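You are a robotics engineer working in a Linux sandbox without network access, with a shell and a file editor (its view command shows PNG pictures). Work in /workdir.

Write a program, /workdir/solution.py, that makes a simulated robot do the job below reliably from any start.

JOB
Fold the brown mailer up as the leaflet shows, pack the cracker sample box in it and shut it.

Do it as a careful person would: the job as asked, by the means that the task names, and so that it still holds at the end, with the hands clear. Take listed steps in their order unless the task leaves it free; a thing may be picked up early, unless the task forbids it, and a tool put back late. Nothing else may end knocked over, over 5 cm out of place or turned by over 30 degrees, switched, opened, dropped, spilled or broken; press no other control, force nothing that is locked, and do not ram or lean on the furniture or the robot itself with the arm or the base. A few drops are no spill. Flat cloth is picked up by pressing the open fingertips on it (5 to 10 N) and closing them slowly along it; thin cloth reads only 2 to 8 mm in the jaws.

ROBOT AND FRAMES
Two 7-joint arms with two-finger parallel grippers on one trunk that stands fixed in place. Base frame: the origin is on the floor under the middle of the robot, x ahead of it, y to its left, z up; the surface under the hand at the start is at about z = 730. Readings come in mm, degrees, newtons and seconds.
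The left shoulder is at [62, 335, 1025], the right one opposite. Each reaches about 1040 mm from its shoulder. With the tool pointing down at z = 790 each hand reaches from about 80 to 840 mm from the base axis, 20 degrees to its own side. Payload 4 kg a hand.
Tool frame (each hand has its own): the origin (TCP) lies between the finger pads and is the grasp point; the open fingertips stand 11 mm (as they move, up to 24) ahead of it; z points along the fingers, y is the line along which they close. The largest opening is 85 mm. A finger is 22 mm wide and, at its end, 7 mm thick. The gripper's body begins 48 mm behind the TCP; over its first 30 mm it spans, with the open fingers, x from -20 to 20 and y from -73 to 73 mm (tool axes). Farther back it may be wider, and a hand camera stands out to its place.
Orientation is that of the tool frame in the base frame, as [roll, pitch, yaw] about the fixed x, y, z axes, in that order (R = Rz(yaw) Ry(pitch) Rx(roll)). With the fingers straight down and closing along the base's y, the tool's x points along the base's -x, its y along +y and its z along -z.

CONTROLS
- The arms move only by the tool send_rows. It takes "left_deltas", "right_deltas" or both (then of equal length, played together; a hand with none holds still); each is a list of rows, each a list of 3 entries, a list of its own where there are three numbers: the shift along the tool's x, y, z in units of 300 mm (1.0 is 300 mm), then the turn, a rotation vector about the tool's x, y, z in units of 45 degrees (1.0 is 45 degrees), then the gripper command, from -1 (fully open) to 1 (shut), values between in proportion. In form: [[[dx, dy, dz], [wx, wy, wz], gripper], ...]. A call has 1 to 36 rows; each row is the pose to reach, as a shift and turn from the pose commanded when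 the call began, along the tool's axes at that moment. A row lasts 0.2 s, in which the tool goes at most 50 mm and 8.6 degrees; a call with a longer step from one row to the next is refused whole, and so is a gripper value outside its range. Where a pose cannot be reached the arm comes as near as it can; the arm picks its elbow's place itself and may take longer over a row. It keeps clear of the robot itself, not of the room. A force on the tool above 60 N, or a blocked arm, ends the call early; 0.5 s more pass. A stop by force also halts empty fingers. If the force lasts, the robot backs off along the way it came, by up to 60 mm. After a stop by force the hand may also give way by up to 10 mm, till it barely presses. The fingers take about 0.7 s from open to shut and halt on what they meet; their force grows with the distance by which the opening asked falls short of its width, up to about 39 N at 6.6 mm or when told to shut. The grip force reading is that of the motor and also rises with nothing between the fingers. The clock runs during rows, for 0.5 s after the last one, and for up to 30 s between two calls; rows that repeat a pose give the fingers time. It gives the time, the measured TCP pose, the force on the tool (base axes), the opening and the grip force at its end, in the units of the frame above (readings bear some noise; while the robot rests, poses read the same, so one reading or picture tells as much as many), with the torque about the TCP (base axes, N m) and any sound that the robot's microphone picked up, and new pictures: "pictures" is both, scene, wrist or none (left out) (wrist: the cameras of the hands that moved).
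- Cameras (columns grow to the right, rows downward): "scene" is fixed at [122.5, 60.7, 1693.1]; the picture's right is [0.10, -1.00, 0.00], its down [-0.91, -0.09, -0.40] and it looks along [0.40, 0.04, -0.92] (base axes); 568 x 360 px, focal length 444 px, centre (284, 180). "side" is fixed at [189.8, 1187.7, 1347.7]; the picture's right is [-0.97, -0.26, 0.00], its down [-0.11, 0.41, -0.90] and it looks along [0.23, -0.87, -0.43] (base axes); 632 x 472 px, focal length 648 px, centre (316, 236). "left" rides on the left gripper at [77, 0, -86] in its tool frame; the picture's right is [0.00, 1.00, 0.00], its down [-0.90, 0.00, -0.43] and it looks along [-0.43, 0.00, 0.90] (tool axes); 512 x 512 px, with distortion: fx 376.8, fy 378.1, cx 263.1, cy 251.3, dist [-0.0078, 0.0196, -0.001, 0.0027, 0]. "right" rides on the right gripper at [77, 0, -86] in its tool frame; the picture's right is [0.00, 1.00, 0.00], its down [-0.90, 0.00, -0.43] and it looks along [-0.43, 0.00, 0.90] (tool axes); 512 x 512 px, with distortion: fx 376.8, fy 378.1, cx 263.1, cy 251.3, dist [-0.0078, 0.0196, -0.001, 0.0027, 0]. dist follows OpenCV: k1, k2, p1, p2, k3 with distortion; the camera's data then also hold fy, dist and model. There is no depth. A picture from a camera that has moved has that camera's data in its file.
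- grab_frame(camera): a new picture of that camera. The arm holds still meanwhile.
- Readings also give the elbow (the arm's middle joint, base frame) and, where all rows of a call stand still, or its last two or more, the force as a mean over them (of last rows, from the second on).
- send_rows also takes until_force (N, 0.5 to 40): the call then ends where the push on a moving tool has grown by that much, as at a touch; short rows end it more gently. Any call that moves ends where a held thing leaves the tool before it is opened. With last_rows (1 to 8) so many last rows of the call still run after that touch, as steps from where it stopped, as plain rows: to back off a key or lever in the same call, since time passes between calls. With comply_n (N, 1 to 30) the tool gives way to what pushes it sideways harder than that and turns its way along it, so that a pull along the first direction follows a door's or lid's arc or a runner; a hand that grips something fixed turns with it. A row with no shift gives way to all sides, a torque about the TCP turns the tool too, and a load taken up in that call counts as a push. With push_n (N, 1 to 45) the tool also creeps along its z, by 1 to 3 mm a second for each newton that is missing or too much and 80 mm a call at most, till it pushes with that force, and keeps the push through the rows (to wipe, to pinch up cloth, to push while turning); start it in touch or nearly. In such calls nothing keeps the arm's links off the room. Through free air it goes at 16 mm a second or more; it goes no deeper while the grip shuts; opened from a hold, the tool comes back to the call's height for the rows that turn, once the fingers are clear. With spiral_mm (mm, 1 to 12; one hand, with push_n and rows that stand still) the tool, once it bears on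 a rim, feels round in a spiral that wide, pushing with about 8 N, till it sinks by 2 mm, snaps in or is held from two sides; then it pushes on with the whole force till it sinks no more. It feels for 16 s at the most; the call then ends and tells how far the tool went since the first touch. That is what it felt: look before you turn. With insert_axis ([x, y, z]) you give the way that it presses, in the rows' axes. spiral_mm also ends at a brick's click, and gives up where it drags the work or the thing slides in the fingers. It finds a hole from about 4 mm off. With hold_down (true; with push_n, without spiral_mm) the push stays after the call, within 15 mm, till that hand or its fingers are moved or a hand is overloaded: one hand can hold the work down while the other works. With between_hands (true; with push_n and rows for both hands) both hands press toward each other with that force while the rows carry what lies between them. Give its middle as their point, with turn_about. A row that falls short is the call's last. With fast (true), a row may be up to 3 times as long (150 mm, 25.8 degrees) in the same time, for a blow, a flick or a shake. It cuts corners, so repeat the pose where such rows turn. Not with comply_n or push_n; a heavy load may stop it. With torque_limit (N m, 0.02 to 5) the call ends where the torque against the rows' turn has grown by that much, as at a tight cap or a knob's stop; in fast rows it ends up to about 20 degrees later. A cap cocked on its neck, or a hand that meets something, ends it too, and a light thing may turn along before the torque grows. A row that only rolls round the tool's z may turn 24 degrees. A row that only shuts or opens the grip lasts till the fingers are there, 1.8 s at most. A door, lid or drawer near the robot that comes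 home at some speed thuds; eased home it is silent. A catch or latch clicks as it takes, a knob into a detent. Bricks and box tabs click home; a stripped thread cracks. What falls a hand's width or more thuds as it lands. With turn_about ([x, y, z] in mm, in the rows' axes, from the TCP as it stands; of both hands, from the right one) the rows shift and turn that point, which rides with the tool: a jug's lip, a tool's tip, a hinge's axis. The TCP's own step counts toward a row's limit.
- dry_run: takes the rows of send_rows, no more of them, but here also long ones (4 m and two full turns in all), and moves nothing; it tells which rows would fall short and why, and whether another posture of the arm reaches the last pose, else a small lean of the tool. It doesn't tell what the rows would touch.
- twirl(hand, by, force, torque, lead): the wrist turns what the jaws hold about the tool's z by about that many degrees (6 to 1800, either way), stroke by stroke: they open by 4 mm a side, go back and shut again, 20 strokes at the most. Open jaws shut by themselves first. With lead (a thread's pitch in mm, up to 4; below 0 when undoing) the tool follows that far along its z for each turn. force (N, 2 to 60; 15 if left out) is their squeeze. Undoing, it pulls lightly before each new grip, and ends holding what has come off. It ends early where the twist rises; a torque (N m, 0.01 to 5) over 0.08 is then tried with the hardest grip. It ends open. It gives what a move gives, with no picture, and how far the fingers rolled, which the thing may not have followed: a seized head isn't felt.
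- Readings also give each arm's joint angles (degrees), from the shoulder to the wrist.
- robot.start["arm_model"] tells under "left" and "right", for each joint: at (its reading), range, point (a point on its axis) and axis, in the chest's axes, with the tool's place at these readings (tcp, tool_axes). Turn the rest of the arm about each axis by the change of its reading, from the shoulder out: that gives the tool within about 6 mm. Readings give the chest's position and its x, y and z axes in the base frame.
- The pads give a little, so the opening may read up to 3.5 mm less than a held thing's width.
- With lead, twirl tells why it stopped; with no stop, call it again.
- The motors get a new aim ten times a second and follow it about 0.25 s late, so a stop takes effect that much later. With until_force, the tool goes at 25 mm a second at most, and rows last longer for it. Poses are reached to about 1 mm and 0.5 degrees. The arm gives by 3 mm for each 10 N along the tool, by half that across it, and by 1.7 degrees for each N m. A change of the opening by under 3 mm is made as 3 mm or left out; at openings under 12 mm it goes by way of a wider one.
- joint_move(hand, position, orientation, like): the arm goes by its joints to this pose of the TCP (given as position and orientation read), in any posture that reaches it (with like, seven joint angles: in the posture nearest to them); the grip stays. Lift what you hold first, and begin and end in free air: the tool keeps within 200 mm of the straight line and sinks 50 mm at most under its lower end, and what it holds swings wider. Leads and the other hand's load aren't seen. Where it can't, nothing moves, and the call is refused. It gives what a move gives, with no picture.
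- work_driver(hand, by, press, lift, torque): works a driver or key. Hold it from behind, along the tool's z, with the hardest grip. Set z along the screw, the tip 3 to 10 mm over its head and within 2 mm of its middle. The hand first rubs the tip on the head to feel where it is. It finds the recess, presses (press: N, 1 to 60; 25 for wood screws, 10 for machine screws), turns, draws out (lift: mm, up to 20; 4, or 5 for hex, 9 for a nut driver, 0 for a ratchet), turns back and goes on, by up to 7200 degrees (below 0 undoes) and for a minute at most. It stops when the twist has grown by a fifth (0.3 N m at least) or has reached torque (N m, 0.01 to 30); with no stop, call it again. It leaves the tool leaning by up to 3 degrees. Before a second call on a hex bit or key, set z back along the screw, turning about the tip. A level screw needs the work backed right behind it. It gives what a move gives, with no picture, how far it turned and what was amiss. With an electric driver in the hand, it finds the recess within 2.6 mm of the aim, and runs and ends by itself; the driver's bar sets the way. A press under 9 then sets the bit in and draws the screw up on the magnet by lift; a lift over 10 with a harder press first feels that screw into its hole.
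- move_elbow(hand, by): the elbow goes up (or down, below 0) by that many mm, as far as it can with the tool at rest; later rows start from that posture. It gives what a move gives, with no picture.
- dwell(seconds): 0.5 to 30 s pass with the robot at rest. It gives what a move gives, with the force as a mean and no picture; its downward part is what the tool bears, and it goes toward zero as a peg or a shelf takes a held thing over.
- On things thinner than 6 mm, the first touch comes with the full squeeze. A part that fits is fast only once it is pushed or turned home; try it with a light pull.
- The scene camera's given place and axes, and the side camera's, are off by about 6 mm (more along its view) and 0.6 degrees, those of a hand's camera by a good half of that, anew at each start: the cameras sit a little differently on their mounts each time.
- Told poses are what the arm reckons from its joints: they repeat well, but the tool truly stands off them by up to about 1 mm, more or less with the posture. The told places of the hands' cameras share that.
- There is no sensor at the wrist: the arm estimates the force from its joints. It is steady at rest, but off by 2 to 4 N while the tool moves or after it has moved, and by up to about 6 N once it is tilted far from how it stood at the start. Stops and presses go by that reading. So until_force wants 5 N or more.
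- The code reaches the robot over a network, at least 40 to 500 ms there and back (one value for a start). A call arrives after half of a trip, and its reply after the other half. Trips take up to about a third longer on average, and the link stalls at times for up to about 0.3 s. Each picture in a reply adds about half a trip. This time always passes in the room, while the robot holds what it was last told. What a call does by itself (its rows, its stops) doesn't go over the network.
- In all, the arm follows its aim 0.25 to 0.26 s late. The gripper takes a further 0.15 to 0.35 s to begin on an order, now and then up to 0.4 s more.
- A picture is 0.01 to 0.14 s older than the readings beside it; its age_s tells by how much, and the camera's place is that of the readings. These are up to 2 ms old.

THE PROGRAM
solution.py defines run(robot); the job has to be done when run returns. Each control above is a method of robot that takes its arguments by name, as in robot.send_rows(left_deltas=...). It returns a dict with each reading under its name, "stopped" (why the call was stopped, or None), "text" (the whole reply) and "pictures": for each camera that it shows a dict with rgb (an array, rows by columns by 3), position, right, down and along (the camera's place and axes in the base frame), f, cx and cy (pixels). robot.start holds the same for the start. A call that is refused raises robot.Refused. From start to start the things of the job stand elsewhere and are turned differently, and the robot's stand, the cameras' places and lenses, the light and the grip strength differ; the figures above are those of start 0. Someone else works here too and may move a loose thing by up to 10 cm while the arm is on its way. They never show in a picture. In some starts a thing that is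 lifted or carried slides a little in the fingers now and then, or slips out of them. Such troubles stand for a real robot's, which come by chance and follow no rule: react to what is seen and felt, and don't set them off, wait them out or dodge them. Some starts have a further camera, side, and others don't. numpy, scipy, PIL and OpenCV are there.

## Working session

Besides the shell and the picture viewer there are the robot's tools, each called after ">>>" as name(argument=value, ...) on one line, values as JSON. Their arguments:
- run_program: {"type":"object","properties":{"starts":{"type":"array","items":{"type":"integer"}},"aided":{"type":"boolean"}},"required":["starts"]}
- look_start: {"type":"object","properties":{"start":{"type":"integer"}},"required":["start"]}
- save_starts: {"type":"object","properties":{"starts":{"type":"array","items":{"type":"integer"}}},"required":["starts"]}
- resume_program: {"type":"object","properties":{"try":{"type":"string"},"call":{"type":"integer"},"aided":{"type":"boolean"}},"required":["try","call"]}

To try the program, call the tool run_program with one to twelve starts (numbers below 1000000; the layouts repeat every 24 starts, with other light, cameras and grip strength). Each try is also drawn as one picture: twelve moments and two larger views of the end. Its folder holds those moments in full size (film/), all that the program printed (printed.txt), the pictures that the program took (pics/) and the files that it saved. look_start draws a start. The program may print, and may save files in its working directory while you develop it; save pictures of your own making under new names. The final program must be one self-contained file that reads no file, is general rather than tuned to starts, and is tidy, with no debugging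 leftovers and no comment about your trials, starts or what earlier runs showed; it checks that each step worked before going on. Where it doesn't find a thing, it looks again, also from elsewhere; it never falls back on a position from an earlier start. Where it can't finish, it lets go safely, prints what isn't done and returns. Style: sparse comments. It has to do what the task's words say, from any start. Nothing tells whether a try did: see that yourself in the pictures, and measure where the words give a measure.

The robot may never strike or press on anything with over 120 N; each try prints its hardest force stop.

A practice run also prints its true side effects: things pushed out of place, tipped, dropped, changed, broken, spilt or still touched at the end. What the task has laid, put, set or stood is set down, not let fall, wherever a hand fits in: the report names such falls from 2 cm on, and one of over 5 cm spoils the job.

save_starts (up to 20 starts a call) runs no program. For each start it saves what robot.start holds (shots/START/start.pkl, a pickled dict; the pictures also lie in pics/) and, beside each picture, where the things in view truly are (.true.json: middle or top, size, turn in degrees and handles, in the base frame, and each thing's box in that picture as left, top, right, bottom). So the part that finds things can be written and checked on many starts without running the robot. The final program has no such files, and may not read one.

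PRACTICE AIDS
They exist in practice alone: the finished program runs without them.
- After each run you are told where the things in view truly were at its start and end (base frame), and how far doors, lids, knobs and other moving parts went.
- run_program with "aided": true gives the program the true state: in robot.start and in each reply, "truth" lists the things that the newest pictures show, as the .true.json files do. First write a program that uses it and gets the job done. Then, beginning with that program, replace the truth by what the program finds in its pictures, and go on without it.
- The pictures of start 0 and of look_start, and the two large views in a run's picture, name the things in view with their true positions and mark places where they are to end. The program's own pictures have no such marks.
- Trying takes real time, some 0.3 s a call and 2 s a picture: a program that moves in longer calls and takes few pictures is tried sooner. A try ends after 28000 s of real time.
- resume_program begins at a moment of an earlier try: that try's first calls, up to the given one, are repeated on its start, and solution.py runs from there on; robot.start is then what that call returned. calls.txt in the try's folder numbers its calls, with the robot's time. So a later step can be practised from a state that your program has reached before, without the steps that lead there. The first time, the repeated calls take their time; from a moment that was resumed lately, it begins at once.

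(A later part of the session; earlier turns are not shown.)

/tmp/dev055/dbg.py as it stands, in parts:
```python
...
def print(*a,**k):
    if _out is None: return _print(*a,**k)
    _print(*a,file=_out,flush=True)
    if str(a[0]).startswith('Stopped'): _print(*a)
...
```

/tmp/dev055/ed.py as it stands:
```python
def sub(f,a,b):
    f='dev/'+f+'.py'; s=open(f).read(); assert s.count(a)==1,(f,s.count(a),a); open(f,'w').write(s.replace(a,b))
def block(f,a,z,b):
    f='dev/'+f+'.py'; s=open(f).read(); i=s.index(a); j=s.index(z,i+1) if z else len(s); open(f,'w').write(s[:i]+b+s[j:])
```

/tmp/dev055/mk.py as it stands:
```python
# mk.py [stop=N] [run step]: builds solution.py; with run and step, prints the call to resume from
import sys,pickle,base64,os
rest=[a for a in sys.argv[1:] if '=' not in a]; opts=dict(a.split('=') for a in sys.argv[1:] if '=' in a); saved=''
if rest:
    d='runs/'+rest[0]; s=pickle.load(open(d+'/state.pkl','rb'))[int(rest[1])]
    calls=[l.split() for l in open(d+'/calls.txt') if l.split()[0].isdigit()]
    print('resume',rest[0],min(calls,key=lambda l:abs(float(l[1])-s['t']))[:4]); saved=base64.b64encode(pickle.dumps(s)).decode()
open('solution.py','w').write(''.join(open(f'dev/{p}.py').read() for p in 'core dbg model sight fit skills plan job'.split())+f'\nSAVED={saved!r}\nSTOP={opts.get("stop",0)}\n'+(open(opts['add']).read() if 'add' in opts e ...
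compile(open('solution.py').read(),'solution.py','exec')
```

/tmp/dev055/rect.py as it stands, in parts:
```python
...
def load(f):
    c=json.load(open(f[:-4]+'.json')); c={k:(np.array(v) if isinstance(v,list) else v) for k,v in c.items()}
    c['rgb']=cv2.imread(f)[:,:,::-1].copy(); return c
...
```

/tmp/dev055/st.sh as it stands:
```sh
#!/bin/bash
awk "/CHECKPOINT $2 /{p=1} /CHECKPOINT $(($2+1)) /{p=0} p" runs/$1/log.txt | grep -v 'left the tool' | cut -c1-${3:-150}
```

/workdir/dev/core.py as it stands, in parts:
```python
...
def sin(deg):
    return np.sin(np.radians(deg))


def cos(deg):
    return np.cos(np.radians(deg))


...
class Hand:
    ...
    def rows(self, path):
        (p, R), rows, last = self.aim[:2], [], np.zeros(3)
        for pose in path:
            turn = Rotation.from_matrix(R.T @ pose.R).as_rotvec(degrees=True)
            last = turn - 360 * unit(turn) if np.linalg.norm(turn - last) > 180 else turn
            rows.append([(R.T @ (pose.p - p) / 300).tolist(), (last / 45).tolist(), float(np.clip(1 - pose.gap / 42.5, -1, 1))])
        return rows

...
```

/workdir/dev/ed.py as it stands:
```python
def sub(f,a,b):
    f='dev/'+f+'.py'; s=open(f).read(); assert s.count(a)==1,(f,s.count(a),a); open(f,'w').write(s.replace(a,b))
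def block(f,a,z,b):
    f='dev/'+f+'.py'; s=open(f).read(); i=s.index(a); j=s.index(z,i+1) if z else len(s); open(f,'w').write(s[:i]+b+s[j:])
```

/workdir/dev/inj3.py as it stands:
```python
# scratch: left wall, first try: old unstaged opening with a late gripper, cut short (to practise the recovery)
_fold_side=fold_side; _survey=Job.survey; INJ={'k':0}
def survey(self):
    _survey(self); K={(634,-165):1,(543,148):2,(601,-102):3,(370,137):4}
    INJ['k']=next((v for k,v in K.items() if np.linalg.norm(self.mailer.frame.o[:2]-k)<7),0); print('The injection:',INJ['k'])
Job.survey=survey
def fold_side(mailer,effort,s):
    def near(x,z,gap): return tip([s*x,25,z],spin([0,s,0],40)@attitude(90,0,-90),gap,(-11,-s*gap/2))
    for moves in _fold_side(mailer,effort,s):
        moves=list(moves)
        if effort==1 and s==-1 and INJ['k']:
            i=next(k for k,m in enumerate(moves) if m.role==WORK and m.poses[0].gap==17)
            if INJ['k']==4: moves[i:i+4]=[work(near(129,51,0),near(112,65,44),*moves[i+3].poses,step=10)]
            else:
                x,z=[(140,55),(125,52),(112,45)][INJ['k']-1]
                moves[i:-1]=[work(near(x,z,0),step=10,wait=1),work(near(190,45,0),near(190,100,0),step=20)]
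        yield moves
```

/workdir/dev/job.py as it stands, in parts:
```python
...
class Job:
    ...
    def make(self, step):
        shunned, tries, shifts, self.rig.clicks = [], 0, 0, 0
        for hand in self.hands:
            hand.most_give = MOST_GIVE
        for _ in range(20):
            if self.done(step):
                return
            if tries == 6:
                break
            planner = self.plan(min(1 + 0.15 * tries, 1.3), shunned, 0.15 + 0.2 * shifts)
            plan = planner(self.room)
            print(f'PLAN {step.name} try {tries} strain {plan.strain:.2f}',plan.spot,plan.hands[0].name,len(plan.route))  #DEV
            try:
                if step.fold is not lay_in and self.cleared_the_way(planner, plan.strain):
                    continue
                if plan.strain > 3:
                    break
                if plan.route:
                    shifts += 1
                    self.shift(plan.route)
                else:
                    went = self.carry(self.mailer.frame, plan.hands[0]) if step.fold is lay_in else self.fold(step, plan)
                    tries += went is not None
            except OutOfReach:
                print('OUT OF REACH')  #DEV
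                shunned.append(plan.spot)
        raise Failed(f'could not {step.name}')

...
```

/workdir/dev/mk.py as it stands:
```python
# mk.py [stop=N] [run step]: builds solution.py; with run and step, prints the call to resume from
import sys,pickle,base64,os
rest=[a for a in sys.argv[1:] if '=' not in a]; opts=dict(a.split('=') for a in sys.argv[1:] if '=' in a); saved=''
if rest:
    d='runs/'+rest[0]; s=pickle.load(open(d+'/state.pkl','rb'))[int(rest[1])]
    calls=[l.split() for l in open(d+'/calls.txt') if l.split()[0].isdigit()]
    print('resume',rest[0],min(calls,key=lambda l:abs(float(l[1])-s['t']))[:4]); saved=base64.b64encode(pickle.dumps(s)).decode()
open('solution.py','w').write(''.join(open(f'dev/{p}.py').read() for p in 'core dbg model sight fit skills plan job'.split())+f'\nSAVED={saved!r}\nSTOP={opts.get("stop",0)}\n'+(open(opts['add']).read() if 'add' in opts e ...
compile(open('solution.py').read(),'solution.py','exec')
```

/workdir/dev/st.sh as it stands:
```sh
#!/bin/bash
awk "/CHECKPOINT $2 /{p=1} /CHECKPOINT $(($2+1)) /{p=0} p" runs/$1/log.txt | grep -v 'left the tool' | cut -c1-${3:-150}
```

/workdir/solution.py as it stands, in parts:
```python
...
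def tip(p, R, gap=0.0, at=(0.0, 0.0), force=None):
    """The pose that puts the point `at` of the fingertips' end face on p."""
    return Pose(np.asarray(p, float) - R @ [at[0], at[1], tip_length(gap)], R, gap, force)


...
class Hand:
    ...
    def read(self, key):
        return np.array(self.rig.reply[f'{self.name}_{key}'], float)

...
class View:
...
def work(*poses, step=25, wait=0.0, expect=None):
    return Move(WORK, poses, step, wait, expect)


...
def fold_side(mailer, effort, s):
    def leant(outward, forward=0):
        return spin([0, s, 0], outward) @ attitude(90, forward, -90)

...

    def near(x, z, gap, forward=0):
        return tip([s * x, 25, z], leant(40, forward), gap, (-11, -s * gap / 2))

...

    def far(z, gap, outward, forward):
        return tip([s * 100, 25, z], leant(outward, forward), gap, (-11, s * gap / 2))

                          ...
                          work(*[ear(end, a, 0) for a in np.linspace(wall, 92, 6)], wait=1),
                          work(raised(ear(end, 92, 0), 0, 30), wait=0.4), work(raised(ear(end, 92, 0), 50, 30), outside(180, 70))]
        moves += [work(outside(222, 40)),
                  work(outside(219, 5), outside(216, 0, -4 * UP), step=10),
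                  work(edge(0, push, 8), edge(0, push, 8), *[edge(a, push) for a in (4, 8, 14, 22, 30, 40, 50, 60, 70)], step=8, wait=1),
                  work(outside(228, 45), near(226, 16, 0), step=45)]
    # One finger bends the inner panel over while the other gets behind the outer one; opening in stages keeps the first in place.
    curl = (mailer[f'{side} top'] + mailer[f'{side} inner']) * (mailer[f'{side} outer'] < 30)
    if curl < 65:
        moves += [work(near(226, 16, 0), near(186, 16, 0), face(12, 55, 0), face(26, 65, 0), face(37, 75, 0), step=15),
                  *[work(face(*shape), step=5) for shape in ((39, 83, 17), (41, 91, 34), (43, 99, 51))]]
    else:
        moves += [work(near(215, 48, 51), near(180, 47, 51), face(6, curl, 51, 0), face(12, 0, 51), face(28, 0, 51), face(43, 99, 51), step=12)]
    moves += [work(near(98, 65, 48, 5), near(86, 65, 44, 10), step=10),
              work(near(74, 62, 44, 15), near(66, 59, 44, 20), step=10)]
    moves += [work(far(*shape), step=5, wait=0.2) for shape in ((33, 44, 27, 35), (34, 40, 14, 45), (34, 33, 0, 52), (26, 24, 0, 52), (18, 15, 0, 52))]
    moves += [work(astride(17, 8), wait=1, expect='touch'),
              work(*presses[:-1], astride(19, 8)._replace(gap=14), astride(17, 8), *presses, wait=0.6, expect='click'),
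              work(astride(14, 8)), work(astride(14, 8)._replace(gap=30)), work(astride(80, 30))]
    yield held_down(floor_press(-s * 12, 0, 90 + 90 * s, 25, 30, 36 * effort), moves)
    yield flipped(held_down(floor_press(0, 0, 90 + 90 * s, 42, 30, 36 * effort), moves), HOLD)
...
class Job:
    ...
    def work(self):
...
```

>>> run_program(starts=[1340,1264,1301,1409,1374], aided=true)

```text
start 1340: the program ran to its end; ended at 617 s after 342 calls; force stops 0; side effects: none; picture: runs/064_start1340/film.png
truly, at the start (base frame, mm): brown mailer middle [634.0, -165.0, 731.0], turned -66.0 degrees; cracker sample box middle [387.0, -286.0, 744.0], turned -164.0 degrees; brown mailer inside top [638.0, -163.0, 733.0], turned -66.0 degrees; brown mailer left front ear middle [505.0, -89.0, 731.0], turned to -0.0 degrees (shut 90.0, open 0.0); brown mailer left inner wall middle [559.0, 3.0, 731.0], turned to 0.0 degrees (shut 90.0, open 0.0); brown mailer left wall top middle [571.0, -23.0, 731.0], turned to 0.0 degrees (shut 90.0, open 0.0); brown mailer left outer wall middle [583.0, -51.0, 731.0], turned to 0.0 degrees (shut 90.0, open 0.0); brown mailer front wall middle [554.0, -201.0, 731.0], turned to 0.0 degrees (shut 90.0, open 0.0); brown mailer left back ear middle [664.0, -18.0, 731.0], turned to 0.0 degrees (shut 90.0, open 0.0); brown mailer right front ear middle [604.0, -312.0, 731.0], turned to -0.0 degrees (shut 90.0, open 0.0); mailer leaflet middle [799.0, -446.0, 863.0], turned -149.0 degrees
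truly, at the end (base frame, mm): brown mailer middle [577.0, -156.0, 731.0], turned -100.0 degrees; cracker sample box middle [387.0, -286.0, 744.0], turned -164.0 degrees; brown mailer inside top [581.0, -156.0, 733.0], turned -100.0 degrees; brown mailer right lid wing middle [652.0, -277.0, 837.0], turned to 0.0 degrees (shut 90.0, open 0.0); brown mailer left lid wing middle [690.0, -68.0, 837.0], turned to 0.0 degrees (shut 90.0, open 0.0); brown mailer tuck flap middle [714.0, -181.0, 905.0], turned to -1.0 degrees (shut 90.0, open 0.0); brown mailer right wall top middle [560.0, -249.0, 785.0], turned to 85.1 degrees (shut 90.0, open 0.0); brown mailer left wall top middle [594.0, -62.0, 785.0], turned to 78.9 degrees (shut 90.0, open 0.0); brown mailer left front ear middle [560.0, -56.0, 757.0], turned to 89.5 degrees (shut 90.0, open 0.0); brown mailer lid middle [670.0, -173.0, 835.0], turned to -31.4 degrees (shut 90.0, open 0.0); brown mailer right outer wall middle [559.0, -253.0, 758.0], turned to 89.5 degrees (shut 90.0, open 0.0); brown mailer right inner wall middle [560.0, -246.0, 759.0], turned to 94.1 degrees (shut 90.0, open 0.0); brown mailer left outer wall middle [594.0, -59.0, 758.0], turned to 89.6 degrees (shut 90.0, open 0.0); brown mailer left inner wall middle [593.0, -66.0, 760.0], turned to 100.1 degrees (shut 90.0, open 0.0); brown mailer right front ear middle [526.0, -243.0, 757.0], turned to 89.5 degrees (shut 90.0, open 0.0); brown mailer right back ear middle [594.0, -255.0, 757.0], turned to 89.5 degrees (shut 90.0, open 0.0)
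truly, parts that move: brown mailer left front ear turns from 90 (shut) to 0 (open) degrees: -0 at the start, -73.5 to 152.9 on the way, 89.5 at the end; brown mailer left inner wall turns from 90 (shut) to 0 (open) degrees: 0 at the start, 0 to 138.6 on the way, 100.1 at the end; brown mailer left wall top turns from 90 (shut) to 0 (open) degrees: 0 at the start, 0 to 80.3 on the way, 78.9 at the end; brown mailer left outer wall turns from 90 (shut) to 0 (open) degrees: 0 at the start, 0 to 90.6 on the way, 89.6 at the end; brown mailer front wall turns from 90 (shut) to 0 (open) degrees: 0 at the start, 0 to 159.4 on the way, 90.4 at the end; brown mailer left back ear turns from 90 (shut) to 0 (open) degrees: 0 at the start, -68.5 to 141.7 on the way, 89.5 at the end; brown mailer right front ear turns from 90 (shut) to 0 (open) degrees: -0 at the start, -73.5 to 151.8 on the way, 89.5 at the end; brown mailer right inner wall turns from 90 (shut) to 0 (open) degrees: 0 at the start, 0 to 127.6 on the way, 94.1 at the end
Stopped: dev stop. Not done: pack the cracker box, bend the right wing in, bend the left wing in, bend the tuck flap in, shut the lid.

start 1264: the program ran to its end; ended at 641 s after 349 calls; force stops 0; side effects: none; picture: runs/064_start1264/film.png
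truly, at the start (base frame, mm): brown mailer middle [543.0, 148.0, 731.0], turned -44.0 degrees; cracker sample box middle [643.0, -156.0, 744.0], turned -42.0 degrees; brown mailer inside top [546.0, 150.0, 733.0], turned -44.0 degrees; brown mailer left inner wall middle [411.0, 276.0, 731.0], turned to 0.0 degrees (shut 90.0, open 0.0); brown mailer left wall top middle [432.0, 256.0, 731.0], turned to 0.0 degrees (shut 90.0, open 0.0); brown mailer left back ear middle [516.0, 295.0, 731.0], turned to 0.0 degrees (shut 90.0, open 0.0); brown mailer left outer wall middle [454.0, 235.0, 731.0], turned to 0.0 degrees (shut 90.0, open 0.0); brown mailer left front ear middle [395.0, 171.0, 731.0], turned to -0.0 degrees (shut 90.0, open 0.0); brown mailer left lid wing middle [590.0, 348.0, 731.0], turned to 0.0 degrees (shut 90.0, open 0.0); brown mailer back wall middle [605.0, 211.0, 731.0], turned to -0.0 degrees (shut 90.0, open 0.0); brown mailer lid middle [665.0, 272.0, 731.0], turned to -0.0 degrees (shut 90.0, open 0.0); brown mailer front wall middle [482.0, 85.0, 731.0], turned to 0.0 degrees (shut 90.0, open 0.0); brown mailer right front ear middle [570.0, 0.0, 731.0], turned to -0.0 degrees (shut 90.0, open 0.0); brown mailer tuck flap middle [723.0, 332.0, 731.0], turned to -0.0 degrees (shut 90.0, open 0.0); brown mailer right back ear middle [691.0, 124.0, 731.0], turned to 0.0 degrees (shut 90.0, open 0.0); brown mailer right outer wall middle [632.0, 60.0, 731.0], turned to 0.0 degrees (shut 90.0, open 0.0)
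truly, at the end (base frame, mm): brown mailer middle [485.0, -6.0, 731.0], turned -92.0 degrees; cracker sample box middle [643.0, -156.0, 744.0], turned -42.0 degrees; brown mailer inside top [489.0, -6.0, 733.0], turned -92.0 degrees; brown mailer right lid wing middle [580.0, -115.0, 836.0], turned to -0.0 degrees (shut 90.0, open 0.0); brown mailer left lid wing middle [586.0, 98.0, 836.0], turned to -0.0 degrees (shut 90.0, open 0.0); brown mailer tuck flap middle [628.0, -10.0, 902.0], turned to -1.0 degrees (shut 90.0, open 0.0); brown mailer right wall top middle [482.0, -101.0, 785.0], turned to 83.7 degrees (shut 90.0, open 0.0); brown mailer left inner wall middle [489.0, 165.0, 761.0], turned to 52.9 degrees (shut 90.0, open 0.0); brown mailer lid middle [582.0, -9.0, 834.0], turned to -32.1 degrees (shut 90.0, open 0.0); brown mailer right outer wall middle [482.0, -104.0, 758.0], turned to 89.5 degrees (shut 90.0, open 0.0); brown mailer right inner wall middle [482.0, -97.0, 759.0], turned to 95.5 degrees (shut 90.0, open 0.0); brown mailer left front ear middle [453.0, 94.0, 756.0], turned to 80.2 degrees (shut 90.0, open 0.0); brown mailer right back ear middle [517.0, -102.0, 758.0], turned to 89.5 degrees (shut 90.0, open 0.0); brown mailer left back ear middle [523.0, 91.0, 758.0], turned to 83.1 degrees (shut 90.0, open 0.0); brown mailer right front ear middle [448.0, -100.0, 756.0], turned to 89.5 degrees (shut 90.0, open 0.0); brown mailer left wall top middle [489.0, 148.0, 738.0], turned to 0.8 degrees (shut 90.0, open 0.0)
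truly, parts that move: brown mailer left inner wall turns from 90 (shut) to 0 (open) degrees: 0 at the start, 0 to 102.5 on the way, 52.9 at the end; brown mailer left wall top turns from 90 (shut) to 0 (open) degrees: 0 at the start, 0 to 12.4 on the way, 0.8 at the end; brown mailer left back ear turns from 90 (shut) to 0 (open) degrees: 0 at the start, -61.1 to 145.7 on the way, 83.1 at the end; brown mailer left outer wall turns from 90 (shut) to 0 (open) degrees: 0 at the start, 0 to 30.7 on the way, 6.7 at the end; brown mailer left front ear turns from 90 (shut) to 0 (open) degrees: -0 at the start, -54.2 to 151.5 on the way, 80.2 at the end; brown mailer left lid wing turns from 90 (shut) to 0 (open) degrees: 0 at the start, 0 to 0 on the way, -0 at the end; brown mailer back wall turns from 90 (shut) to 0 (open) degrees: -0 at the start, -0 to 155.7 on the way, 88.1 at the end; brown mailer lid turns from 90 (shut) to 0 (open) degrees: -0 at the start, -65.6 to 56.2 on the way, -32.1 at the end
Stopped: could not roll the left wall over and lock it. Not done: roll the left wall over and lock it, pack the cracker box, bend the right wing in, bend the left wing in, bend the tuck flap in, shut the lid.

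start 1301: the program ran to its end; ended at 704 s after 375 calls; force stops 0; side effects: none; picture: runs/064_start1301/film.png
truly, at the start (base frame, mm): brown mailer middle [601.0, -102.0, 731.0], turned -83.0 degrees; cracker sample box middle [317.0, -142.0, 744.0], turned -154.0 degrees; brown mailer inside top [605.0, -101.0, 733.0], turned -83.0 degrees; brown mailer left inner wall middle [580.0, 81.0, 731.0], turned to 0.0 degrees (shut 90.0, open 0.0); brown mailer left wall top middle [583.0, 52.0, 731.0], turned to 0.0 degrees (shut 90.0, open 0.0); brown mailer left outer wall middle [587.0, 22.0, 731.0], turned to 0.0 degrees (shut 90.0, open 0.0); brown mailer left front ear middle [501.0, 10.0, 731.0], turned to -0.0 degrees (shut 90.0, open 0.0); brown mailer left back ear middle [673.0, 29.0, 731.0], turned to 0.0 degrees (shut 90.0, open 0.0); brown mailer right front ear middle [528.0, -233.0, 731.0], turned to -0.0 degrees (shut 90.0, open 0.0); brown mailer front wall middle [514.0, -112.0, 731.0], turned to 0.0 degrees (shut 90.0, open 0.0); brown mailer left lid wing middle [764.0, 24.0, 731.0], turned to 0.0 degrees (shut 90.0, open 0.0); brown mailer right wall top middle [618.0, -256.0, 731.0], turned to 0.0 degrees (shut 90.0, open 0.0); brown mailer right outer wall middle [615.0, -226.0, 731.0], turned to 0.0 degrees (shut 90.0, open 0.0); brown mailer right inner wall middle [622.0, -285.0, 731.0], turned to 0.0 degrees (shut 90.0, open 0.0); brown mailer back wall middle [688.0, -92.0, 731.0], turned to -0.0 degrees (shut 90.0, open 0.0); mailer leaflet middle [692.0, -435.0, 863.0], turned -154.0 degrees
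truly, at the end (base frame, mm): brown mailer middle [607.0, -97.0, 731.0], turned -91.0 degrees; cracker sample box middle [317.0, -142.0, 744.0], turned -154.0 degrees; brown mailer inside top [611.0, -97.0, 733.0], turned -91.0 degrees; brown mailer right lid wing middle [704.0, -205.0, 836.0], turned to 0.1 degrees (shut 90.0, open 0.0); brown mailer left lid wing middle [707.0, 8.0, 836.0], turned to 0.1 degrees (shut 90.0, open 0.0); brown mailer right wall top middle [606.0, -192.0, 785.0], turned to 84.4 degrees (shut 90.0, open 0.0); brown mailer left inner wall middle [610.0, 71.0, 760.0], turned to 61.3 degrees (shut 90.0, open 0.0); mailer leaflet middle [692.0, -435.0, 863.0], turned -154.0 degrees; brown mailer left front ear middle [573.0, 9.0, 756.0], turned to 67.1 degrees (shut 90.0, open 0.0); brown mailer tuck flap middle [751.0, -99.0, 902.0], turned to -0.9 degrees (shut 90.0, open 0.0); brown mailer right front ear middle [572.0, -192.0, 756.0], turned to 89.5 degrees (shut 90.0, open 0.0); brown mailer right outer wall middle [606.0, -196.0, 758.0], turned to 89.5 degrees (shut 90.0, open 0.0); brown mailer right inner wall middle [606.0, -189.0, 759.0], turned to 94.8 degrees (shut 90.0, open 0.0); brown mailer left back ear middle [644.0, 1.0, 758.0], turned to 83.0 degrees (shut 90.0, open 0.0); brown mailer right back ear middle [641.0, -193.0, 758.0], turned to 89.5 degrees (shut 90.0, open 0.0); brown mailer left wall top middle [610.0, 58.0, 735.0], turned to 1.7 degrees (shut 90.0, open 0.0)
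truly, parts that move: brown mailer left inner wall turns from 90 (shut) to 0 (open) degrees: 0 at the start, 0 to 117.6 on the way, 61.3 at the end; brown mailer left wall top turns from 90 (shut) to 0 (open) degrees: 0 at the start, 0 to 13.5 on the way, 1.7 at the end; brown mailer left outer wall turns from 90 (shut) to 0 (open) degrees: 0 at the start, 0 to 31.4 on the way, 3.7 at the end; brown mailer left front ear turns from 90 (shut) to 0 (open) degrees: -0 at the start, -44.2 to 148 on the way, 67.1 at the end; brown mailer left back ear turns from 90 (shut) to 0 (open) degrees: 0 at the start, -67.7 to 145.3 on the way, 83 at the end; brown mailer right front ear turns from 90 (shut) to 0 (open) degrees: -0 at the start, -44.2 to 151.9 on the way, 89.5 at the end; brown mailer front wall turns from 90 (shut) to 0 (open) degrees: 0 at the start, 0 to 150.7 on the way, 91 at the end; brown mailer left lid wing turns from 90 (shut) to 0 (open) degrees: 0 at the start, 0 to 0.1 on the way, 0.1 at the end
Stopped: could not roll the left wall over and lock it. Not done: roll the left wall over and lock it, pack the cracker box, bend the right wing in, bend the left wing in, bend the tuck flap in, shut the lid.

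start 1409: the program ran to its end; ended at 640 s after 301 calls; force stops 0; side effects: none; picture: runs/064_start1409/film.png
truly, at the start (base frame, mm): brown mailer middle [370.0, 137.0, 731.0], turned -132.0 degrees; cracker sample box middle [349.0, -134.0, 744.0], turned 156.0 degrees; brown mailer inside top [373.0, 135.0, 733.0], turned -132.0 degrees; brown mailer left inner wall middle [494.0, 273.0, 731.0], turned to 0.0 degrees (shut 90.0, open 0.0); brown mailer left wall top middle [474.0, 252.0, 731.0], turned to 0.0 degrees (shut 90.0, open 0.0); brown mailer tuck flap middle [560.0, -36.0, 731.0], turned to -0.0 degrees (shut 90.0, open 0.0); brown mailer right lid wing middle [429.0, -60.0, 731.0], turned to 0.0 degrees (shut 90.0, open 0.0); brown mailer left outer wall middle [454.0, 230.0, 731.0], turned to 0.0 degrees (shut 90.0, open 0.0); brown mailer left front ear middle [388.0, 286.0, 731.0], turned to -0.0 degrees (shut 90.0, open 0.0); brown mailer lid middle [499.0, 20.0, 731.0], turned to -0.0 degrees (shut 90.0, open 0.0); brown mailer left back ear middle [516.0, 169.0, 731.0], turned to 0.0 degrees (shut 90.0, open 0.0); brown mailer right back ear middle [352.0, -11.0, 731.0], turned to 0.0 degrees (shut 90.0, open 0.0); brown mailer back wall middle [435.0, 78.0, 731.0], turned to -0.0 degrees (shut 90.0, open 0.0); brown mailer left lid wing middle [572.0, 97.0, 731.0], turned to 0.0 degrees (shut 90.0, open 0.0); brown mailer front wall middle [305.0, 196.0, 731.0], turned to 0.0 degrees (shut 90.0, open 0.0); mailer leaflet middle [805.0, 163.0, 863.0], turned -99.0 degrees
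truly, at the end (base frame, mm): brown mailer middle [552.0, 19.0, 731.0], turned -90.0 degrees; cracker sample box middle [349.0, -134.0, 744.0], turned 156.0 degrees; brown mailer inside top [556.0, 19.0, 733.0], turned -90.0 degrees; brown mailer right lid wing middle [646.0, -88.0, 837.0], turned to 0.0 degrees (shut 90.0, open 0.0); brown mailer left lid wing middle [647.0, 125.0, 837.0], turned to 0.0 degrees (shut 90.0, open 0.0); brown mailer right wall top middle [551.0, -76.0, 785.0], turned to 82.2 degrees (shut 90.0, open 0.0); brown mailer left wall top middle [552.0, 114.0, 785.0], turned to 78.8 degrees (shut 90.0, open 0.0); brown mailer tuck flap middle [689.0, 18.0, 905.0], turned to -1.0 degrees (shut 90.0, open 0.0); brown mailer right outer wall middle [551.0, -79.0, 758.0], turned to 89.5 degrees (shut 90.0, open 0.0); brown mailer right inner wall middle [551.0, -72.0, 759.0], turned to 97.0 degrees (shut 90.0, open 0.0); brown mailer right front ear middle [517.0, -76.0, 756.0], turned to 89.5 degrees (shut 90.0, open 0.0); brown mailer lid middle [645.0, 19.0, 835.0], turned to -31.7 degrees (shut 90.0, open 0.0); brown mailer left outer wall middle [552.0, 118.0, 758.0], turned to 89.6 degrees (shut 90.0, open 0.0); brown mailer left inner wall middle [552.0, 110.0, 760.0], turned to 100.3 degrees (shut 90.0, open 0.0); brown mailer left front ear middle [518.0, 114.0, 756.0], turned to 89.6 degrees (shut 90.0, open 0.0); brown mailer right back ear middle [586.0, -76.0, 757.0], turned to 89.5 degrees (shut 90.0, open 0.0)
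truly, parts that move: brown mailer left inner wall turns from 90 (shut) to 0 (open) degrees: 0 at the start, 0 to 154.9 on the way, 100.3 at the end; brown mailer left wall top turns from 90 (shut) to 0 (open) degrees: 0 at the start, 0 to 80.3 on the way, 78.8 at the end; brown mailer tuck flap turns from 90 (shut) to 0 (open) degrees: -0 at the start, -7.7 to 6.3 on the way, -1 at the end; brown mailer right lid wing turns from 90 (shut) to 0 (open) degrees: 0 at the start, 0 to 0 on the way, 0 at the end; brown mailer left outer wall turns from 90 (shut) to 0 (open) degrees: 0 at the start, 0 to 90.6 on the way, 89.6 at the end; brown mailer left front ear turns from 90 (shut) to 0 (open) degrees: -0 at the start, -69.3 to 151.3 on the way, 89.6 at the end; brown mailer lid turns from 90 (shut) to 0 (open) degrees: -0 at the start, -62.5 to 30.3 on the way, -31.7 at the end; brown mailer left back ear turns from 90 (shut) to 0 (open) degrees: 0 at the start, -52.4 to 146.1 on the way, 89.5 at the end
Stopped: dev stop. Not done: pack the cracker box, bend the right wing in, bend the left wing in, bend the tuck flap in, shut the lid.

start 1374: the program ran to its end; ended at 584 s after 272 calls; force stops 0; side effects: none; picture: runs/064_start1374/film.png
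truly, at the start (base frame, mm): brown mailer middle [328.0, 171.0, 731.0], turned -97.0 degrees; cracker sample box middle [387.0, -169.0, 744.0], turned 165.0 degrees; brown mailer inside top [332.0, 170.0, 733.0], turned -97.0 degrees; brown mailer left lid wing middle [515.0, 256.0, 731.0], turned to 0.0 degrees (shut 90.0, open 0.0); brown mailer left back ear middle [428.0, 282.0, 731.0], turned to 0.0 degrees (shut 90.0, open 0.0); brown mailer left inner wall middle [349.0, 354.0, 731.0], turned to 0.0 degrees (shut 90.0, open 0.0); brown mailer left wall top middle [345.0, 324.0, 731.0], turned to 0.0 degrees (shut 90.0, open 0.0); brown mailer left outer wall middle [342.0, 295.0, 731.0], turned to 0.0 degrees (shut 90.0, open 0.0); brown mailer right inner wall middle [307.0, -12.0, 731.0], turned to 0.0 degrees (shut 90.0, open 0.0); brown mailer right back ear middle [400.0, 39.0, 731.0], turned to 0.0 degrees (shut 90.0, open 0.0); brown mailer right wall top middle [310.0, 17.0, 731.0], turned to 0.0 degrees (shut 90.0, open 0.0); brown mailer right outer wall middle [313.0, 46.0, 731.0], turned to 0.0 degrees (shut 90.0, open 0.0); brown mailer lid middle [501.0, 151.0, 731.0], turned to -0.0 degrees (shut 90.0, open 0.0); brown mailer back wall middle [415.0, 160.0, 731.0], turned to -0.0 degrees (shut 90.0, open 0.0); brown mailer right lid wing middle [491.0, 45.0, 731.0], turned to 0.0 degrees (shut 90.0, open 0.0); brown mailer tuck flap middle [583.0, 141.0, 731.0], turned to -0.0 degrees (shut 90.0, open 0.0)
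truly, at the end (base frame, mm): brown mailer middle [549.0, 30.0, 731.0], turned -80.0 degrees; cracker sample box middle [387.0, -169.0, 744.0], turned 165.0 degrees; brown mailer inside top [553.0, 30.0, 733.0], turned -80.0 degrees; brown mailer left lid wing middle [628.0, 152.0, 834.0], turned to 0.0 degrees (shut 90.0, open 0.0); brown mailer right lid wing middle [665.0, -58.0, 834.0], turned to 0.0 degrees (shut 90.0, open 0.0); brown mailer right wall top middle [566.0, -64.0, 785.0], turned to 78.9 degrees (shut 90.0, open 0.0); brown mailer left wall top middle [532.0, 123.0, 785.0], turned to 78.7 degrees (shut 90.0, open 0.0); brown mailer tuck flap middle [695.0, 55.0, 899.0], turned to -1.0 degrees (shut 90.0, open 0.0); brown mailer right front ear middle [531.0, -70.0, 757.0], turned to 89.5 degrees (shut 90.0, open 0.0); brown mailer lid middle [646.0, 47.0, 833.0], turned to -35.8 degrees (shut 90.0, open 0.0); brown mailer right outer wall middle [566.0, -67.0, 758.0], turned to 89.6 degrees (shut 90.0, open 0.0); brown mailer left outer wall middle [532.0, 127.0, 758.0], turned to 89.6 degrees (shut 90.0, open 0.0); brown mailer right inner wall middle [565.0, -61.0, 760.0], turned to 100.2 degrees (shut 90.0, open 0.0); brown mailer left inner wall middle [533.0, 120.0, 760.0], turned to 100.4 degrees (shut 90.0, open 0.0); brown mailer left back ear middle [567.0, 129.0, 757.0], turned to 89.5 degrees (shut 90.0, open 0.0); brown mailer left front ear middle [498.0, 117.0, 757.0], turned to 89.5 degrees (shut 90.0, open 0.0)
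truly, parts that move: brown mailer left lid wing turns from 90 (shut) to 0 (open) degrees: 0 at the start, 0 to 0 on the way, 0 at the end; brown mailer left back ear turns from 90 (shut) to 0 (open) degrees: 0 at the start, -69.8 to 146.3 on the way, 89.5 at the end; brown mailer left inner wall turns from 90 (shut) to 0 (open) degrees: 0 at the start, 0 to 140 on the way, 100.4 at the end; brown mailer left wall top turns from 90 (shut) to 0 (open) degrees: 0 at the start, 0 to 80.2 on the way, 78.7 at the end; brown mailer left outer wall turns from 90 (shut) to 0 (open) degrees: 0 at the start, 0 to 90.6 on the way, 89.6 at the end; brown mailer right inner wall turns from 90 (shut) to 0 (open) degrees: 0 at the start, 0 to 136.8 on the way, 100.2 at the end; brown mailer right back ear turns from 90 (shut) to 0 (open) degrees: 0 at the start, -69.8 to 147 on the way, 89.5 at the end; brown mailer right wall top turns from 90 (shut) to 0 (open) degrees: 0 at the start, 0 to 80.4 on the way, 78.9 at the end
Stopped: dev stop. Not done: pack the cracker box, bend the right wing in, bend the left wing in, bend the tuck flap in, shut the lid.
```

```bash
cd /workdir && cat > dev/sides2.py <<'E'
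# per try: fingertip mid, gap, outer/top/inner, where along the inner panel the inner fingertip is, its offset, Fz
import sys,glob,re,numpy as np
for f in sorted(sum((glob.glob(f'runs/{r}*/log.txt') for r in sys.argv[1:]),[])):
    st=-1;ang={};rows=[];last=''
    for l in open(f):
        if l.startswith('CHECKPOINT'): st=int(l.split()[1])
        if l.startswith('PLAN'): rows=[]; hand=l.split()[-2][0]; mv=l.split()[-1]!='0'; ok='--'
        if 'heard: click' in l: ok='OK'
        ang.update({k:int(v) for k,v in re.findall(r'(\w+)=(-?\d+)',l)})
        m=re.match(r' +\d+s (.) (\S+) \S+ (\S+) d(\d+) g([\d.]+)/\d+ F (\S+) (\S+) (\S+) \|[^|]*(?:\| (\S+) (\S+))?',l)
        if m and m[1]==hand: rows.append(([float(x or 0) for x in m.groups()[1:]],dict(ang)))
        if l.startswith('MEASURE') and st in(5,6):
            s=1 if st==5 else -1; k='r' if s>0 else 'l'
            if not mv:
                i=[j for j,(v,a) in enumerate(rows) if 14<v[3]<20 and abs(v[0])>110]; i=i[0]-1 if i else 0; out=[]
                for v,a in rows[i:i+6]:
                    o,t,n=np.radians(np.cumsum([a.get(k+c,0) for c in 'oti'])); c=np.array([98.3+s*v[7]+53*np.cos(o)+6.9*np.cos(t),1.3+53*np.sin(o)+6.9*np.sin(t)])
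                    d=np.array([s*v[0]-.383*v[3],v[1]+.321*v[3]])-c
                    out.append(f"g{v[3]:.0f} {a.get(k+'o')}/{a.get(k+'t',0)+a.get(k+'i',0)} @{d@[np.cos(n),np.sin(n)]:.0f},{d@[np.sin(n),-np.cos(n)]:.0f} d{v[2]:.0f}")
                print(f[5:-8].replace('_start',' '),k,ok,last,'|',' | '.join(out),'| Fmax',max(v[6] for v,a in rows))
            last=' '.join(re.findall(k+r'[oti]=\S+',l))
E
python3 dev/sides2.py 064; python3 dev/sides2.py 063_start1340 063_start1264
```

```text
064 1264 r OK ri=-0 | g0 41/71 @35,4 d1 | g17 43/78 @34,2 d2 | g34 45/85 @34,1 d2 | g51 45/94 @36,-1 d2 | g44 60/104 @41,2 d1 | g45 84/98 @34,4 d3 | Fmax 28.0
064 1264 l -- ro=90 ri=95 | g45 None/0 @23,-55 d1 | g46 None/0 @17,-15 d2 | g46 None/73 @54,-43 d5 | g0 None/31 @68,22 d1 | g0 31/80 @44,2 d0 | g0 15/114 @43,2 d1 | Fmax 8.0
064 1264 l -- lt=1(86) li=53(-30) | g0 10/54 @43,-54 d1 | g17 10/54 @40,-58 d1 | g34 10/54 @35,-64 d1 | g51 6/51 @24,-72 d1 | g44 6/54 @15,-91 d0 | g44 6/54 @2,-106 d1 | Fmax 52.0
064 1264 l -- lt=1(86) li=53(-32) | g0 10/54 @44,-51 d1 | g17 10/54 @41,-57 d1 | g34 10/54 @35,-62 d1 | g51 7/50 @23,-71 d1 | g44 0/72 @40,-88 d1 | g44 7/54 @2,-104 d1 | Fmax 46.0
064 1301 r OK ro=0 ri=0 | g0 40/70 @35,3 d1 | g17 40/77 @36,1 d2 | g34 43/86 @34,2 d2 | g51 43/96 @37,0 d1 | g44 60/104 @39,3 d2 | g45 80/101 @35,4 d2 | Fmax 35.0
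064 1301 l -- li=-0 | g45 None/0 @25,-55 d0 | g46 None/0 @20,-16 d3 | g47 None/68 @51,-45 d9 | g0 None/29 @69,21 d1 | g0 31/79 @44,3 d2 | g0 19/132 @43,3 d1 | Fmax 8.0
064 1301 l -- lt=2(86) li=61(-26) | g0 8/66 @53,-46 d1 | g17 8/64 @50,-51 d0 | g34 8/61 @43,-59 d1 | g51 6/53 @27,-70 d0 | g44 1/80 @54,-79 d2 | g43 1/105 @85,-69 d4 | Fmax 42.0
064 1301 l -- lt=2(86) li=61(-26) | g0 9/63 @50,-45 d2 | g17 9/63 @48,-47 d3 | g34 9/61 @42,-56 d1 | g51 5/53 @27,-69 d2 | g44 0/78 @49,-80 d2 | g43 0/103 @83,-71 d7 | Fmax 38.0
064 1340 r OK  | g0 41/66 @35,3 d1 | g17 43/73 @34,2 d1 | g34 43/82 @36,-1 d1 | g51 43/94 @36,-0 d1 | g44 58/103 @40,3 d2 | g44 79/101 @36,4 d2 | Fmax 34.0
064 1340 l -- li=0 | g45 None/0 @26,-55 d1 | g45 None/0 @20,-15 d3 | g46 None/68 @50,-44 d10 | g0 None/29 @70,21 d1 | g0 31/80 @44,3 d1 | g0 14/97 @40,5 d1 | Fmax 7.0
064 1340 l OK lt=2(86) li=42(-18) | g51 35/105 @47,1 d0 | g44 58/104 @43,2 d2 | g44 86/96 @32,4 d3 | g44 86/103 @34,7 d1 | g40 86/116 @32,12 d1 | g33 86/132 @28,13 d1 | Fmax 27.0
064 1374 r OK ri=-0 | g0 38/73 @38,2 d1 | g17 40/79 @37,1 d1 | g34 40/88 @39,-0 d0 | g51 43/97 @38,1 d1 | g44 58/105 @43,3 d1 | g45 82/98 @35,3 d1 | Fmax 21.0
064 1374 l OK ro=90 ri=100(94) | g0 41/69 @34,3 d1 | g17 43/75 @34,1 d1 | g34 45/84 @33,1 d1 | g51 45/93 @35,-0 d1 | g44 60/104 @40,2 d1 | g45 81/101 @36,4 d1 | Fmax 24.0
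064 1409 r OK ro=0 ri=-0 | g0 40/69 @36,3 d1 | g17 40/76 @36,0 d1 | g34 44/84 @33,1 d1 | g51 44/93 @36,-1 d1 | g44 61/101 @38,2 d2 | g45 81/99 @35,3 d2 | Fmax 36.0
064 1409 l -- ro=90 ri=97 | g45 None/0 @23,-56 d1 | g45 None/0 @17,-15 d2 | g46 None/72 @53,-43 d7 | g0 None/31 @69,23 d1 | g0 31/79 @43,3 d1 | g44 17/135 @77,13 d1 | Fmax 35.0
064 1409 l OK lt=12(0) li=92(104) | g52 26/131 @52,1 d1 | g42 55/105 @42,2 d1 | g43 76/105 @36,3 d2 | g43 78/112 @36,8 d1 | g40 78/121 @35,12 d1 | g34 86/136 @24,12 d0 | Fmax 31.0
063 1264 r OK ro=0 ri=0 | g0 38/72 @42,3 d1 | g15 38/82 @41,3 d1 | g30 36/93 @42,1 d1 | g44 36/104 @41,1 d1 | g45 57/107 @41,4 d2 | g45 82/100 @35,3 d2 | Fmax 32.0
063 1264 l OK ro=90 ri=100(94) | g0 42/69 @39,4 d0 | g15 42/80 @36,4 d0 | g29 39/92 @39,2 d0 | g44 33/107 @46,1 d1 | g44 61/104 @37,2 d1 | g45 78/102 @37,3 d1 | Fmax 34.0
063 1340 r OK ro=-0 ri=-0 | g0 36/75 @44,3 d1 | g15 36/84 @42,2 d1 | g30 36/94 @42,2 d1 | g44 32/105 @45,0 d1 | g44 55/105 @42,1 d1 | g45 78/102 @36,4 d3 | Fmax 43.0
063 1340 l OK li=-0 | g0 37/71 @44,5 d2 | g15 35/85 @42,5 d0 | g29 33/96 @42,4 d1 | g44 30/107 @46,2 d0 | g45 41/100 @49,2 d15 | g44 86/98 @23,4 d2 | Fmax 25.0
```

```bash
cd /workdir && dev/st.sh 064_start1264 6 130 | grep -B8 -A12 "try 1"; dev/st.sh 064_start1301 6 130 | grep -B2 -A9 "try 1"; cat dev/dbg.py | sed -n 1,80p | grep -n "def show" -A16
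```

```text
  445s l -148 0 52 d5 g46.0/3 F -4 5 8 | lt=8 li=65 | 2 2 1 
  447s l -226 36 17 d1 g0.0/16 F -1 0 2 | lt=0 li=31 | 2 2 1 
  450s l -131 36 75 d0 g0.0/16 F -2 3 1 | lo=31 lt=12 li=68 | 4 3 -0 
  452s l -126 36 53 d1 g0.0/17 F -2 3 3 | lo=15 li=102 | 4 3 -0 
  455s l -191 36 100 d1 g0.0/17 F 1 1 1 | lt=1 li=53 | 4 2 -0 
  458s r 2 0 80 d1 g29.2/0 F -4 -1 -1 |  | 3 2 -0 
MEASURE 462s [487.7  -5.7 -91.3] 0.85 err -1.7 2.3 0.3 lt=1(86) li=53(-30)
  crackers [ 651.6 -170.3  -42. ] 0.29 err [ 0.9 -4.9  0. ] 0
PLAN roll the left wall over and lock it try 1 strain 0.22 [487.7  -5.7 -91.3] left 0
CHECK 466s [487.4  -5.1 -91.2] 0.57 err -1.2 2.6 0.2 
  468s r 2 0 79 d0 g30.0/0 F -2 2 -2 |  | -2 2 0 
  471s r 2 0 16 d0 g30.0/0 F -2 1 -3 | lo=10 | -1 2 1 
  472s r 2 1 6 d24 g32.8/5 F -3 2 35 |  | -1 2 1 
CHECK 474s [487.4  -4.8 -91.3] 0.56 err -0.5 2.4 0.7 
  482s l -129 36 74 d1 g0.0/17 F 0 2 1 |  | -1 2 1 
  484s l -130 35 68 d1 g16.8/0 F 1 1 2 |  | -1 2 1 
  485s l -129 36 60 d1 g34.0/0 F -1 1 2 |  | -1 2 1 
  486s l -131 36 51 d1 g51.2/0 F -2 2 3 | lo=6 li=50 | -1 2 1 
  488s l -104 35 52 d0 g44.0/0 F 0 2 2 | li=53 | -1 2 1 
  489s l -85 35 48 d1 g44.0/0 F -2 3 2 | lbe=87 | -1 2 1 
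  490s l -83 34 49 d1 g44.0/0 F -1 4 0 |  | -1 2 1 
MEASURE 533s [608.9 -95.2 -90.9] 0.90 err 0.8 1.1 -0.1 lt=2(86) li=61(-26)
  crackers [ 302.5 -146.3 -153. ] 0.42 err [-0.1 -2.5  1. ] 0
PLAN roll the left wall over and lock it try 1 strain 0.00 [608.9 -95.2 -90.9] left 0
CHECK 537s [608.9 -94.7 -91. ] 0.77 err 1.3 1.2 -0.0 
  538s r 2 1 79 d0 g29.6/0 F -1 -2 -2 |  | 1 1 -0 
  542s r 2 0 15 d1 g29.6/0 F -1 -1 -1 | lo=8 | 1 1 0 
  543s r 1 0 6 d27 g32.4/5 F -2 -2 32 |  | 1 1 0 
CHECK 545s [608.9 -95.  -90.9] 0.75 err 1.2 0.7 -0.0 
  552s l -127 35 73 d1 g0.0/19 F -2 0 1 | li=64 | 1 1 0 
  553s l -130 36 68 d0 g16.8/0 F -1 1 2 | li=62 | 1 1 0 
  554s l -130 35 60 d1 g34.0/0 F -3 1 4 | li=59 | 1 1 0 
  555s l -130 36 51 d0 g50.8/0 F -1 1 4 | lo=6 li=51 | 1 1 0 
40:def show(job,hand):
41-    p,R,g,_=hand.pose; M=job.mailer.frame; t=things(job.rig.reply); v=true_values(t); ch={k:a for k,a in v.items() if k in LONG and abs(a-LAST.get(k,0))>=2}; LAST.update(ch)
42-    c=t.get('cracker sample box'); cs=c and (*c['centre'],c['yaw'],c['tilt']); moved=cs and np.abs(np.array(cs)-LAST.get('c',0)).max()>2
43-    if moved: LAST['c']=np.array(cs)
44-    print(f"  {job.rig.reply['time']:.0f}s",hand.name[0],*np.round(M.local(p+R[:,2]*tip_length(g))).astype(int),f"d{np.linalg.norm(hand.aim.p-p):.0f} g{g:.1f}/{hand.read('gripper_force'):.0f} F",*np.round(hand.read('contact_force')@M.R).astype(int),'|',' '.join(f"{short(k)}={a:.0f}" for k,a in ch.items()),
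45-          *(('|',*np.round(M.local([v['x'],v['y'],0])[:2]).astype(int),f"{wrap(v['yaw']-M.yaw):.0f}",f"tilt{t['brown mailer']['tilt']}"*(t['brown mailer']['tilt']>0)) if 'x' in v else ()),*(('cr',*map(int,cs)) if moved else ()))
46-def report(job,tag,M,share,**more):
47-    t=things(job.rig.reply); v=true_values(t)
48-    LOOKS.append(dict(tag=tag,t=job.rig.reply['time'],step=12-len(job.steps),truth=t,last=dict(LAST),found=M.values,mounts={k:m.copy() for k,m in job.mounts.items()},reply={k:x for k,x in job.rig.reply.items() if k not in('pictures','truth')},
49-        pictures={k:{**p,'rgb':cv2.imencode('.png',p['rgb'])[1]} for k,p in job.rig.reply['pictures'].items()},**more))
50-    pickle.dump(LOOKS[-1],open(f'look{len(LOOKS):02d}.pkl','wb')); LOOKS[-1]=0
51-    LAST.update({k:a for k,a in v.items() if k in LONG})
52-    if v:
53-        print(tag.upper(),f"{job.rig.reply['time']:.0f}s",M.frame.spot,f'{share:.2f}','err',*np.round([*M.frame.local([v['x'],v['y'],0])[:2],wrap(v['yaw']-M['yaw'])],1),' '.join(f"{short(k)}={v[k]:.0f}"+f'({M[k]:.0f})'*int(abs(v[k]-M[k])>3) for k in LONG if k in v and tag!='check' and (k in job.steps[0].least or abs(v[k]-M[k])>(3 if k in BROAD else 9))))
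54-        if 'leaflet' in more and 'mailer leaflet' in t: l=t['mailer leaflet']; print('  leaflet err',job.room.leaflet.spot-[*l['centre'][:2],l['yaw']],more['leaflet'],'edges',[(round(bearing(e)),round(e[3])) for e in job.room.edges])
55-    else: print(tag.upper(),f"{job.rig.reply['time']:.0f}s",M.frame.spot,f'{share:.2f}',' '.join(f"{short(k)}={M[k]:.0f}" for k in LONG if abs(M[k])>3))
56-def report_crackers(job,frame,score):
```

```bash
cd /workdir && cat dev/u1.py | head -40; python3 - <<'E'
import pickle,glob
for r,side,st in (('064_start1264','left',6),('064_start1301','left',6),('064_start1340','left',6),('062_start1340','right',5)):
    for f in sorted(glob.glob(f'runs/{r}/look*.pkl')):
        L=pickle.load(open(f,'rb'))
        if L['tag']=='measure' and L['step']==st: print(f,[round(L['found'][f'{side} {n}']) for n in ('outer','top','inner')],[round(L['guess'][f'{side} {n}']) for n in ('outer','top','inner')])
E
```

```text
exec(open('dev/off.py').read())
def pics(run,k):
    out={}
    for f in sorted(glob.glob(f'runs/{run}/pics/{k}_*.png')):
        n=f.split('_')[-1][:-4]; p=json.load(open(f[:-4]+'.json')); p['rgb']=cv2.imread(f)[...,::-1].copy(); out[n]=p
    return out
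def keys(run): return sorted({os.path.basename(f).split('_')[0] for f in glob.glob(f'runs/{run}/pics/*.png')},key=int)
def wide_of(run,n=4): return [View(nm,p,np.zeros(6)) for k in keys(run)[:n] for nm,p in pics(run,k).items()]
LAY=pickle.load(open('dev/layouts.pkl','rb'))
def all_runs(pat='runs/0[5-9][0-9]_*'):
    seen={}
    for d in sorted(glob.glob(pat)):
        r=os.path.basename(d)
        if int(r[:3])>=52 and len(keys(r))>=4: seen[int(r.split('start')[1])]=r
    return sorted(seen.items(),key=lambda x:(x[0]%24,x[0]))
runs/064_start1264/look31.pkl [2, 86, -30] [90, 86, 94]
runs/064_start1264/look34.pkl [0, 86, -32] [2, 86, -30]
runs/064_start1264/look37.pkl [0, 86, -32] [0, 86, -32]
runs/064_start1301/look34.pkl [0, 0, -2] [0, 0, 0]
runs/064_start1301/look37.pkl [4, 86, -26] [90, 86, 94]
runs/064_start1301/look40.pkl [2, 86, -26] [4, 86, -26]
runs/064_start1301/look43.pkl [0, 86, -26] [2, 86, -26]
runs/064_start1340/look41.pkl [0, 0, 0] [0, 0, 0]
runs/064_start1340/look44.pkl [16, 86, -18] [90, 86, 94]
runs/064_start1340/look47.pkl [90, 86, 94] [90, 86, 94]
runs/062_start1340/look35.pkl [0, 0, 0] [0, 0, 0]
runs/062_start1340/look38.pkl [4, 86, -30] [0, 0, 0]
runs/062_start1340/look41.pkl [4, 86, -30] [4, 86, -30]
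runs/062_start1340/look44.pkl [2, 86, -26] [4, 86, -30]
runs/062_start1340/look47.pkl [2, 86, -26] [2, 86, -26]
runs/062_start1340/look50.pkl [2, 86, -26] [2, 86, -26]
runs/062_start1340/look53.pkl [2, 86, -26] [2, 86, -26]
```

```bash
cd /workdir && python3 - <<'E'
exec(open('dev/ed.py').read())
block('skills',"    def near(x, z, gap, forward=0):","    def far(z, gap","""    def near(x, z, gap, forward=0, outward=40):
        return tip([s * x, 25, z], leant(outward, forward), gap, (-11, -s * gap / 2))

    def face(outer, inner, gap):
        slope = outer + np.clip(curl + 38, inner, 126)
        return near(98.3 + 60 * cos(outer) + 40 * cos(slope), 1.3 + 60 * sin(outer) + 40 * sin(slope), gap)

""")
sub('skills',"if curl < 65:","if curl < 42:")
sub('skills',"work(near(215, 48, 51), near(180, 47, 51), face(6, curl, 51, 0), face(12, 0, 51), face(28, 0, 51), face(43, 99, 51), step=12)",
 "work(near(220, 32, 51, 0, 25), near(172, 32, 51, 0, 25), face(12, 80, 51), face(28, 90, 51), face(43, 99, 51), step=12)")
E
sed -i 's/\[(140,55),(125,52),(112,45)\]/[(141,56),(125,52),(110,44)]/' dev/inj3.py
python3 dev/mk.py stop=7 add=dev/inj3.py; sed -i 's/if tries == 6:/if tries == 3:/' solution.py
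```

```text
(no output)
```

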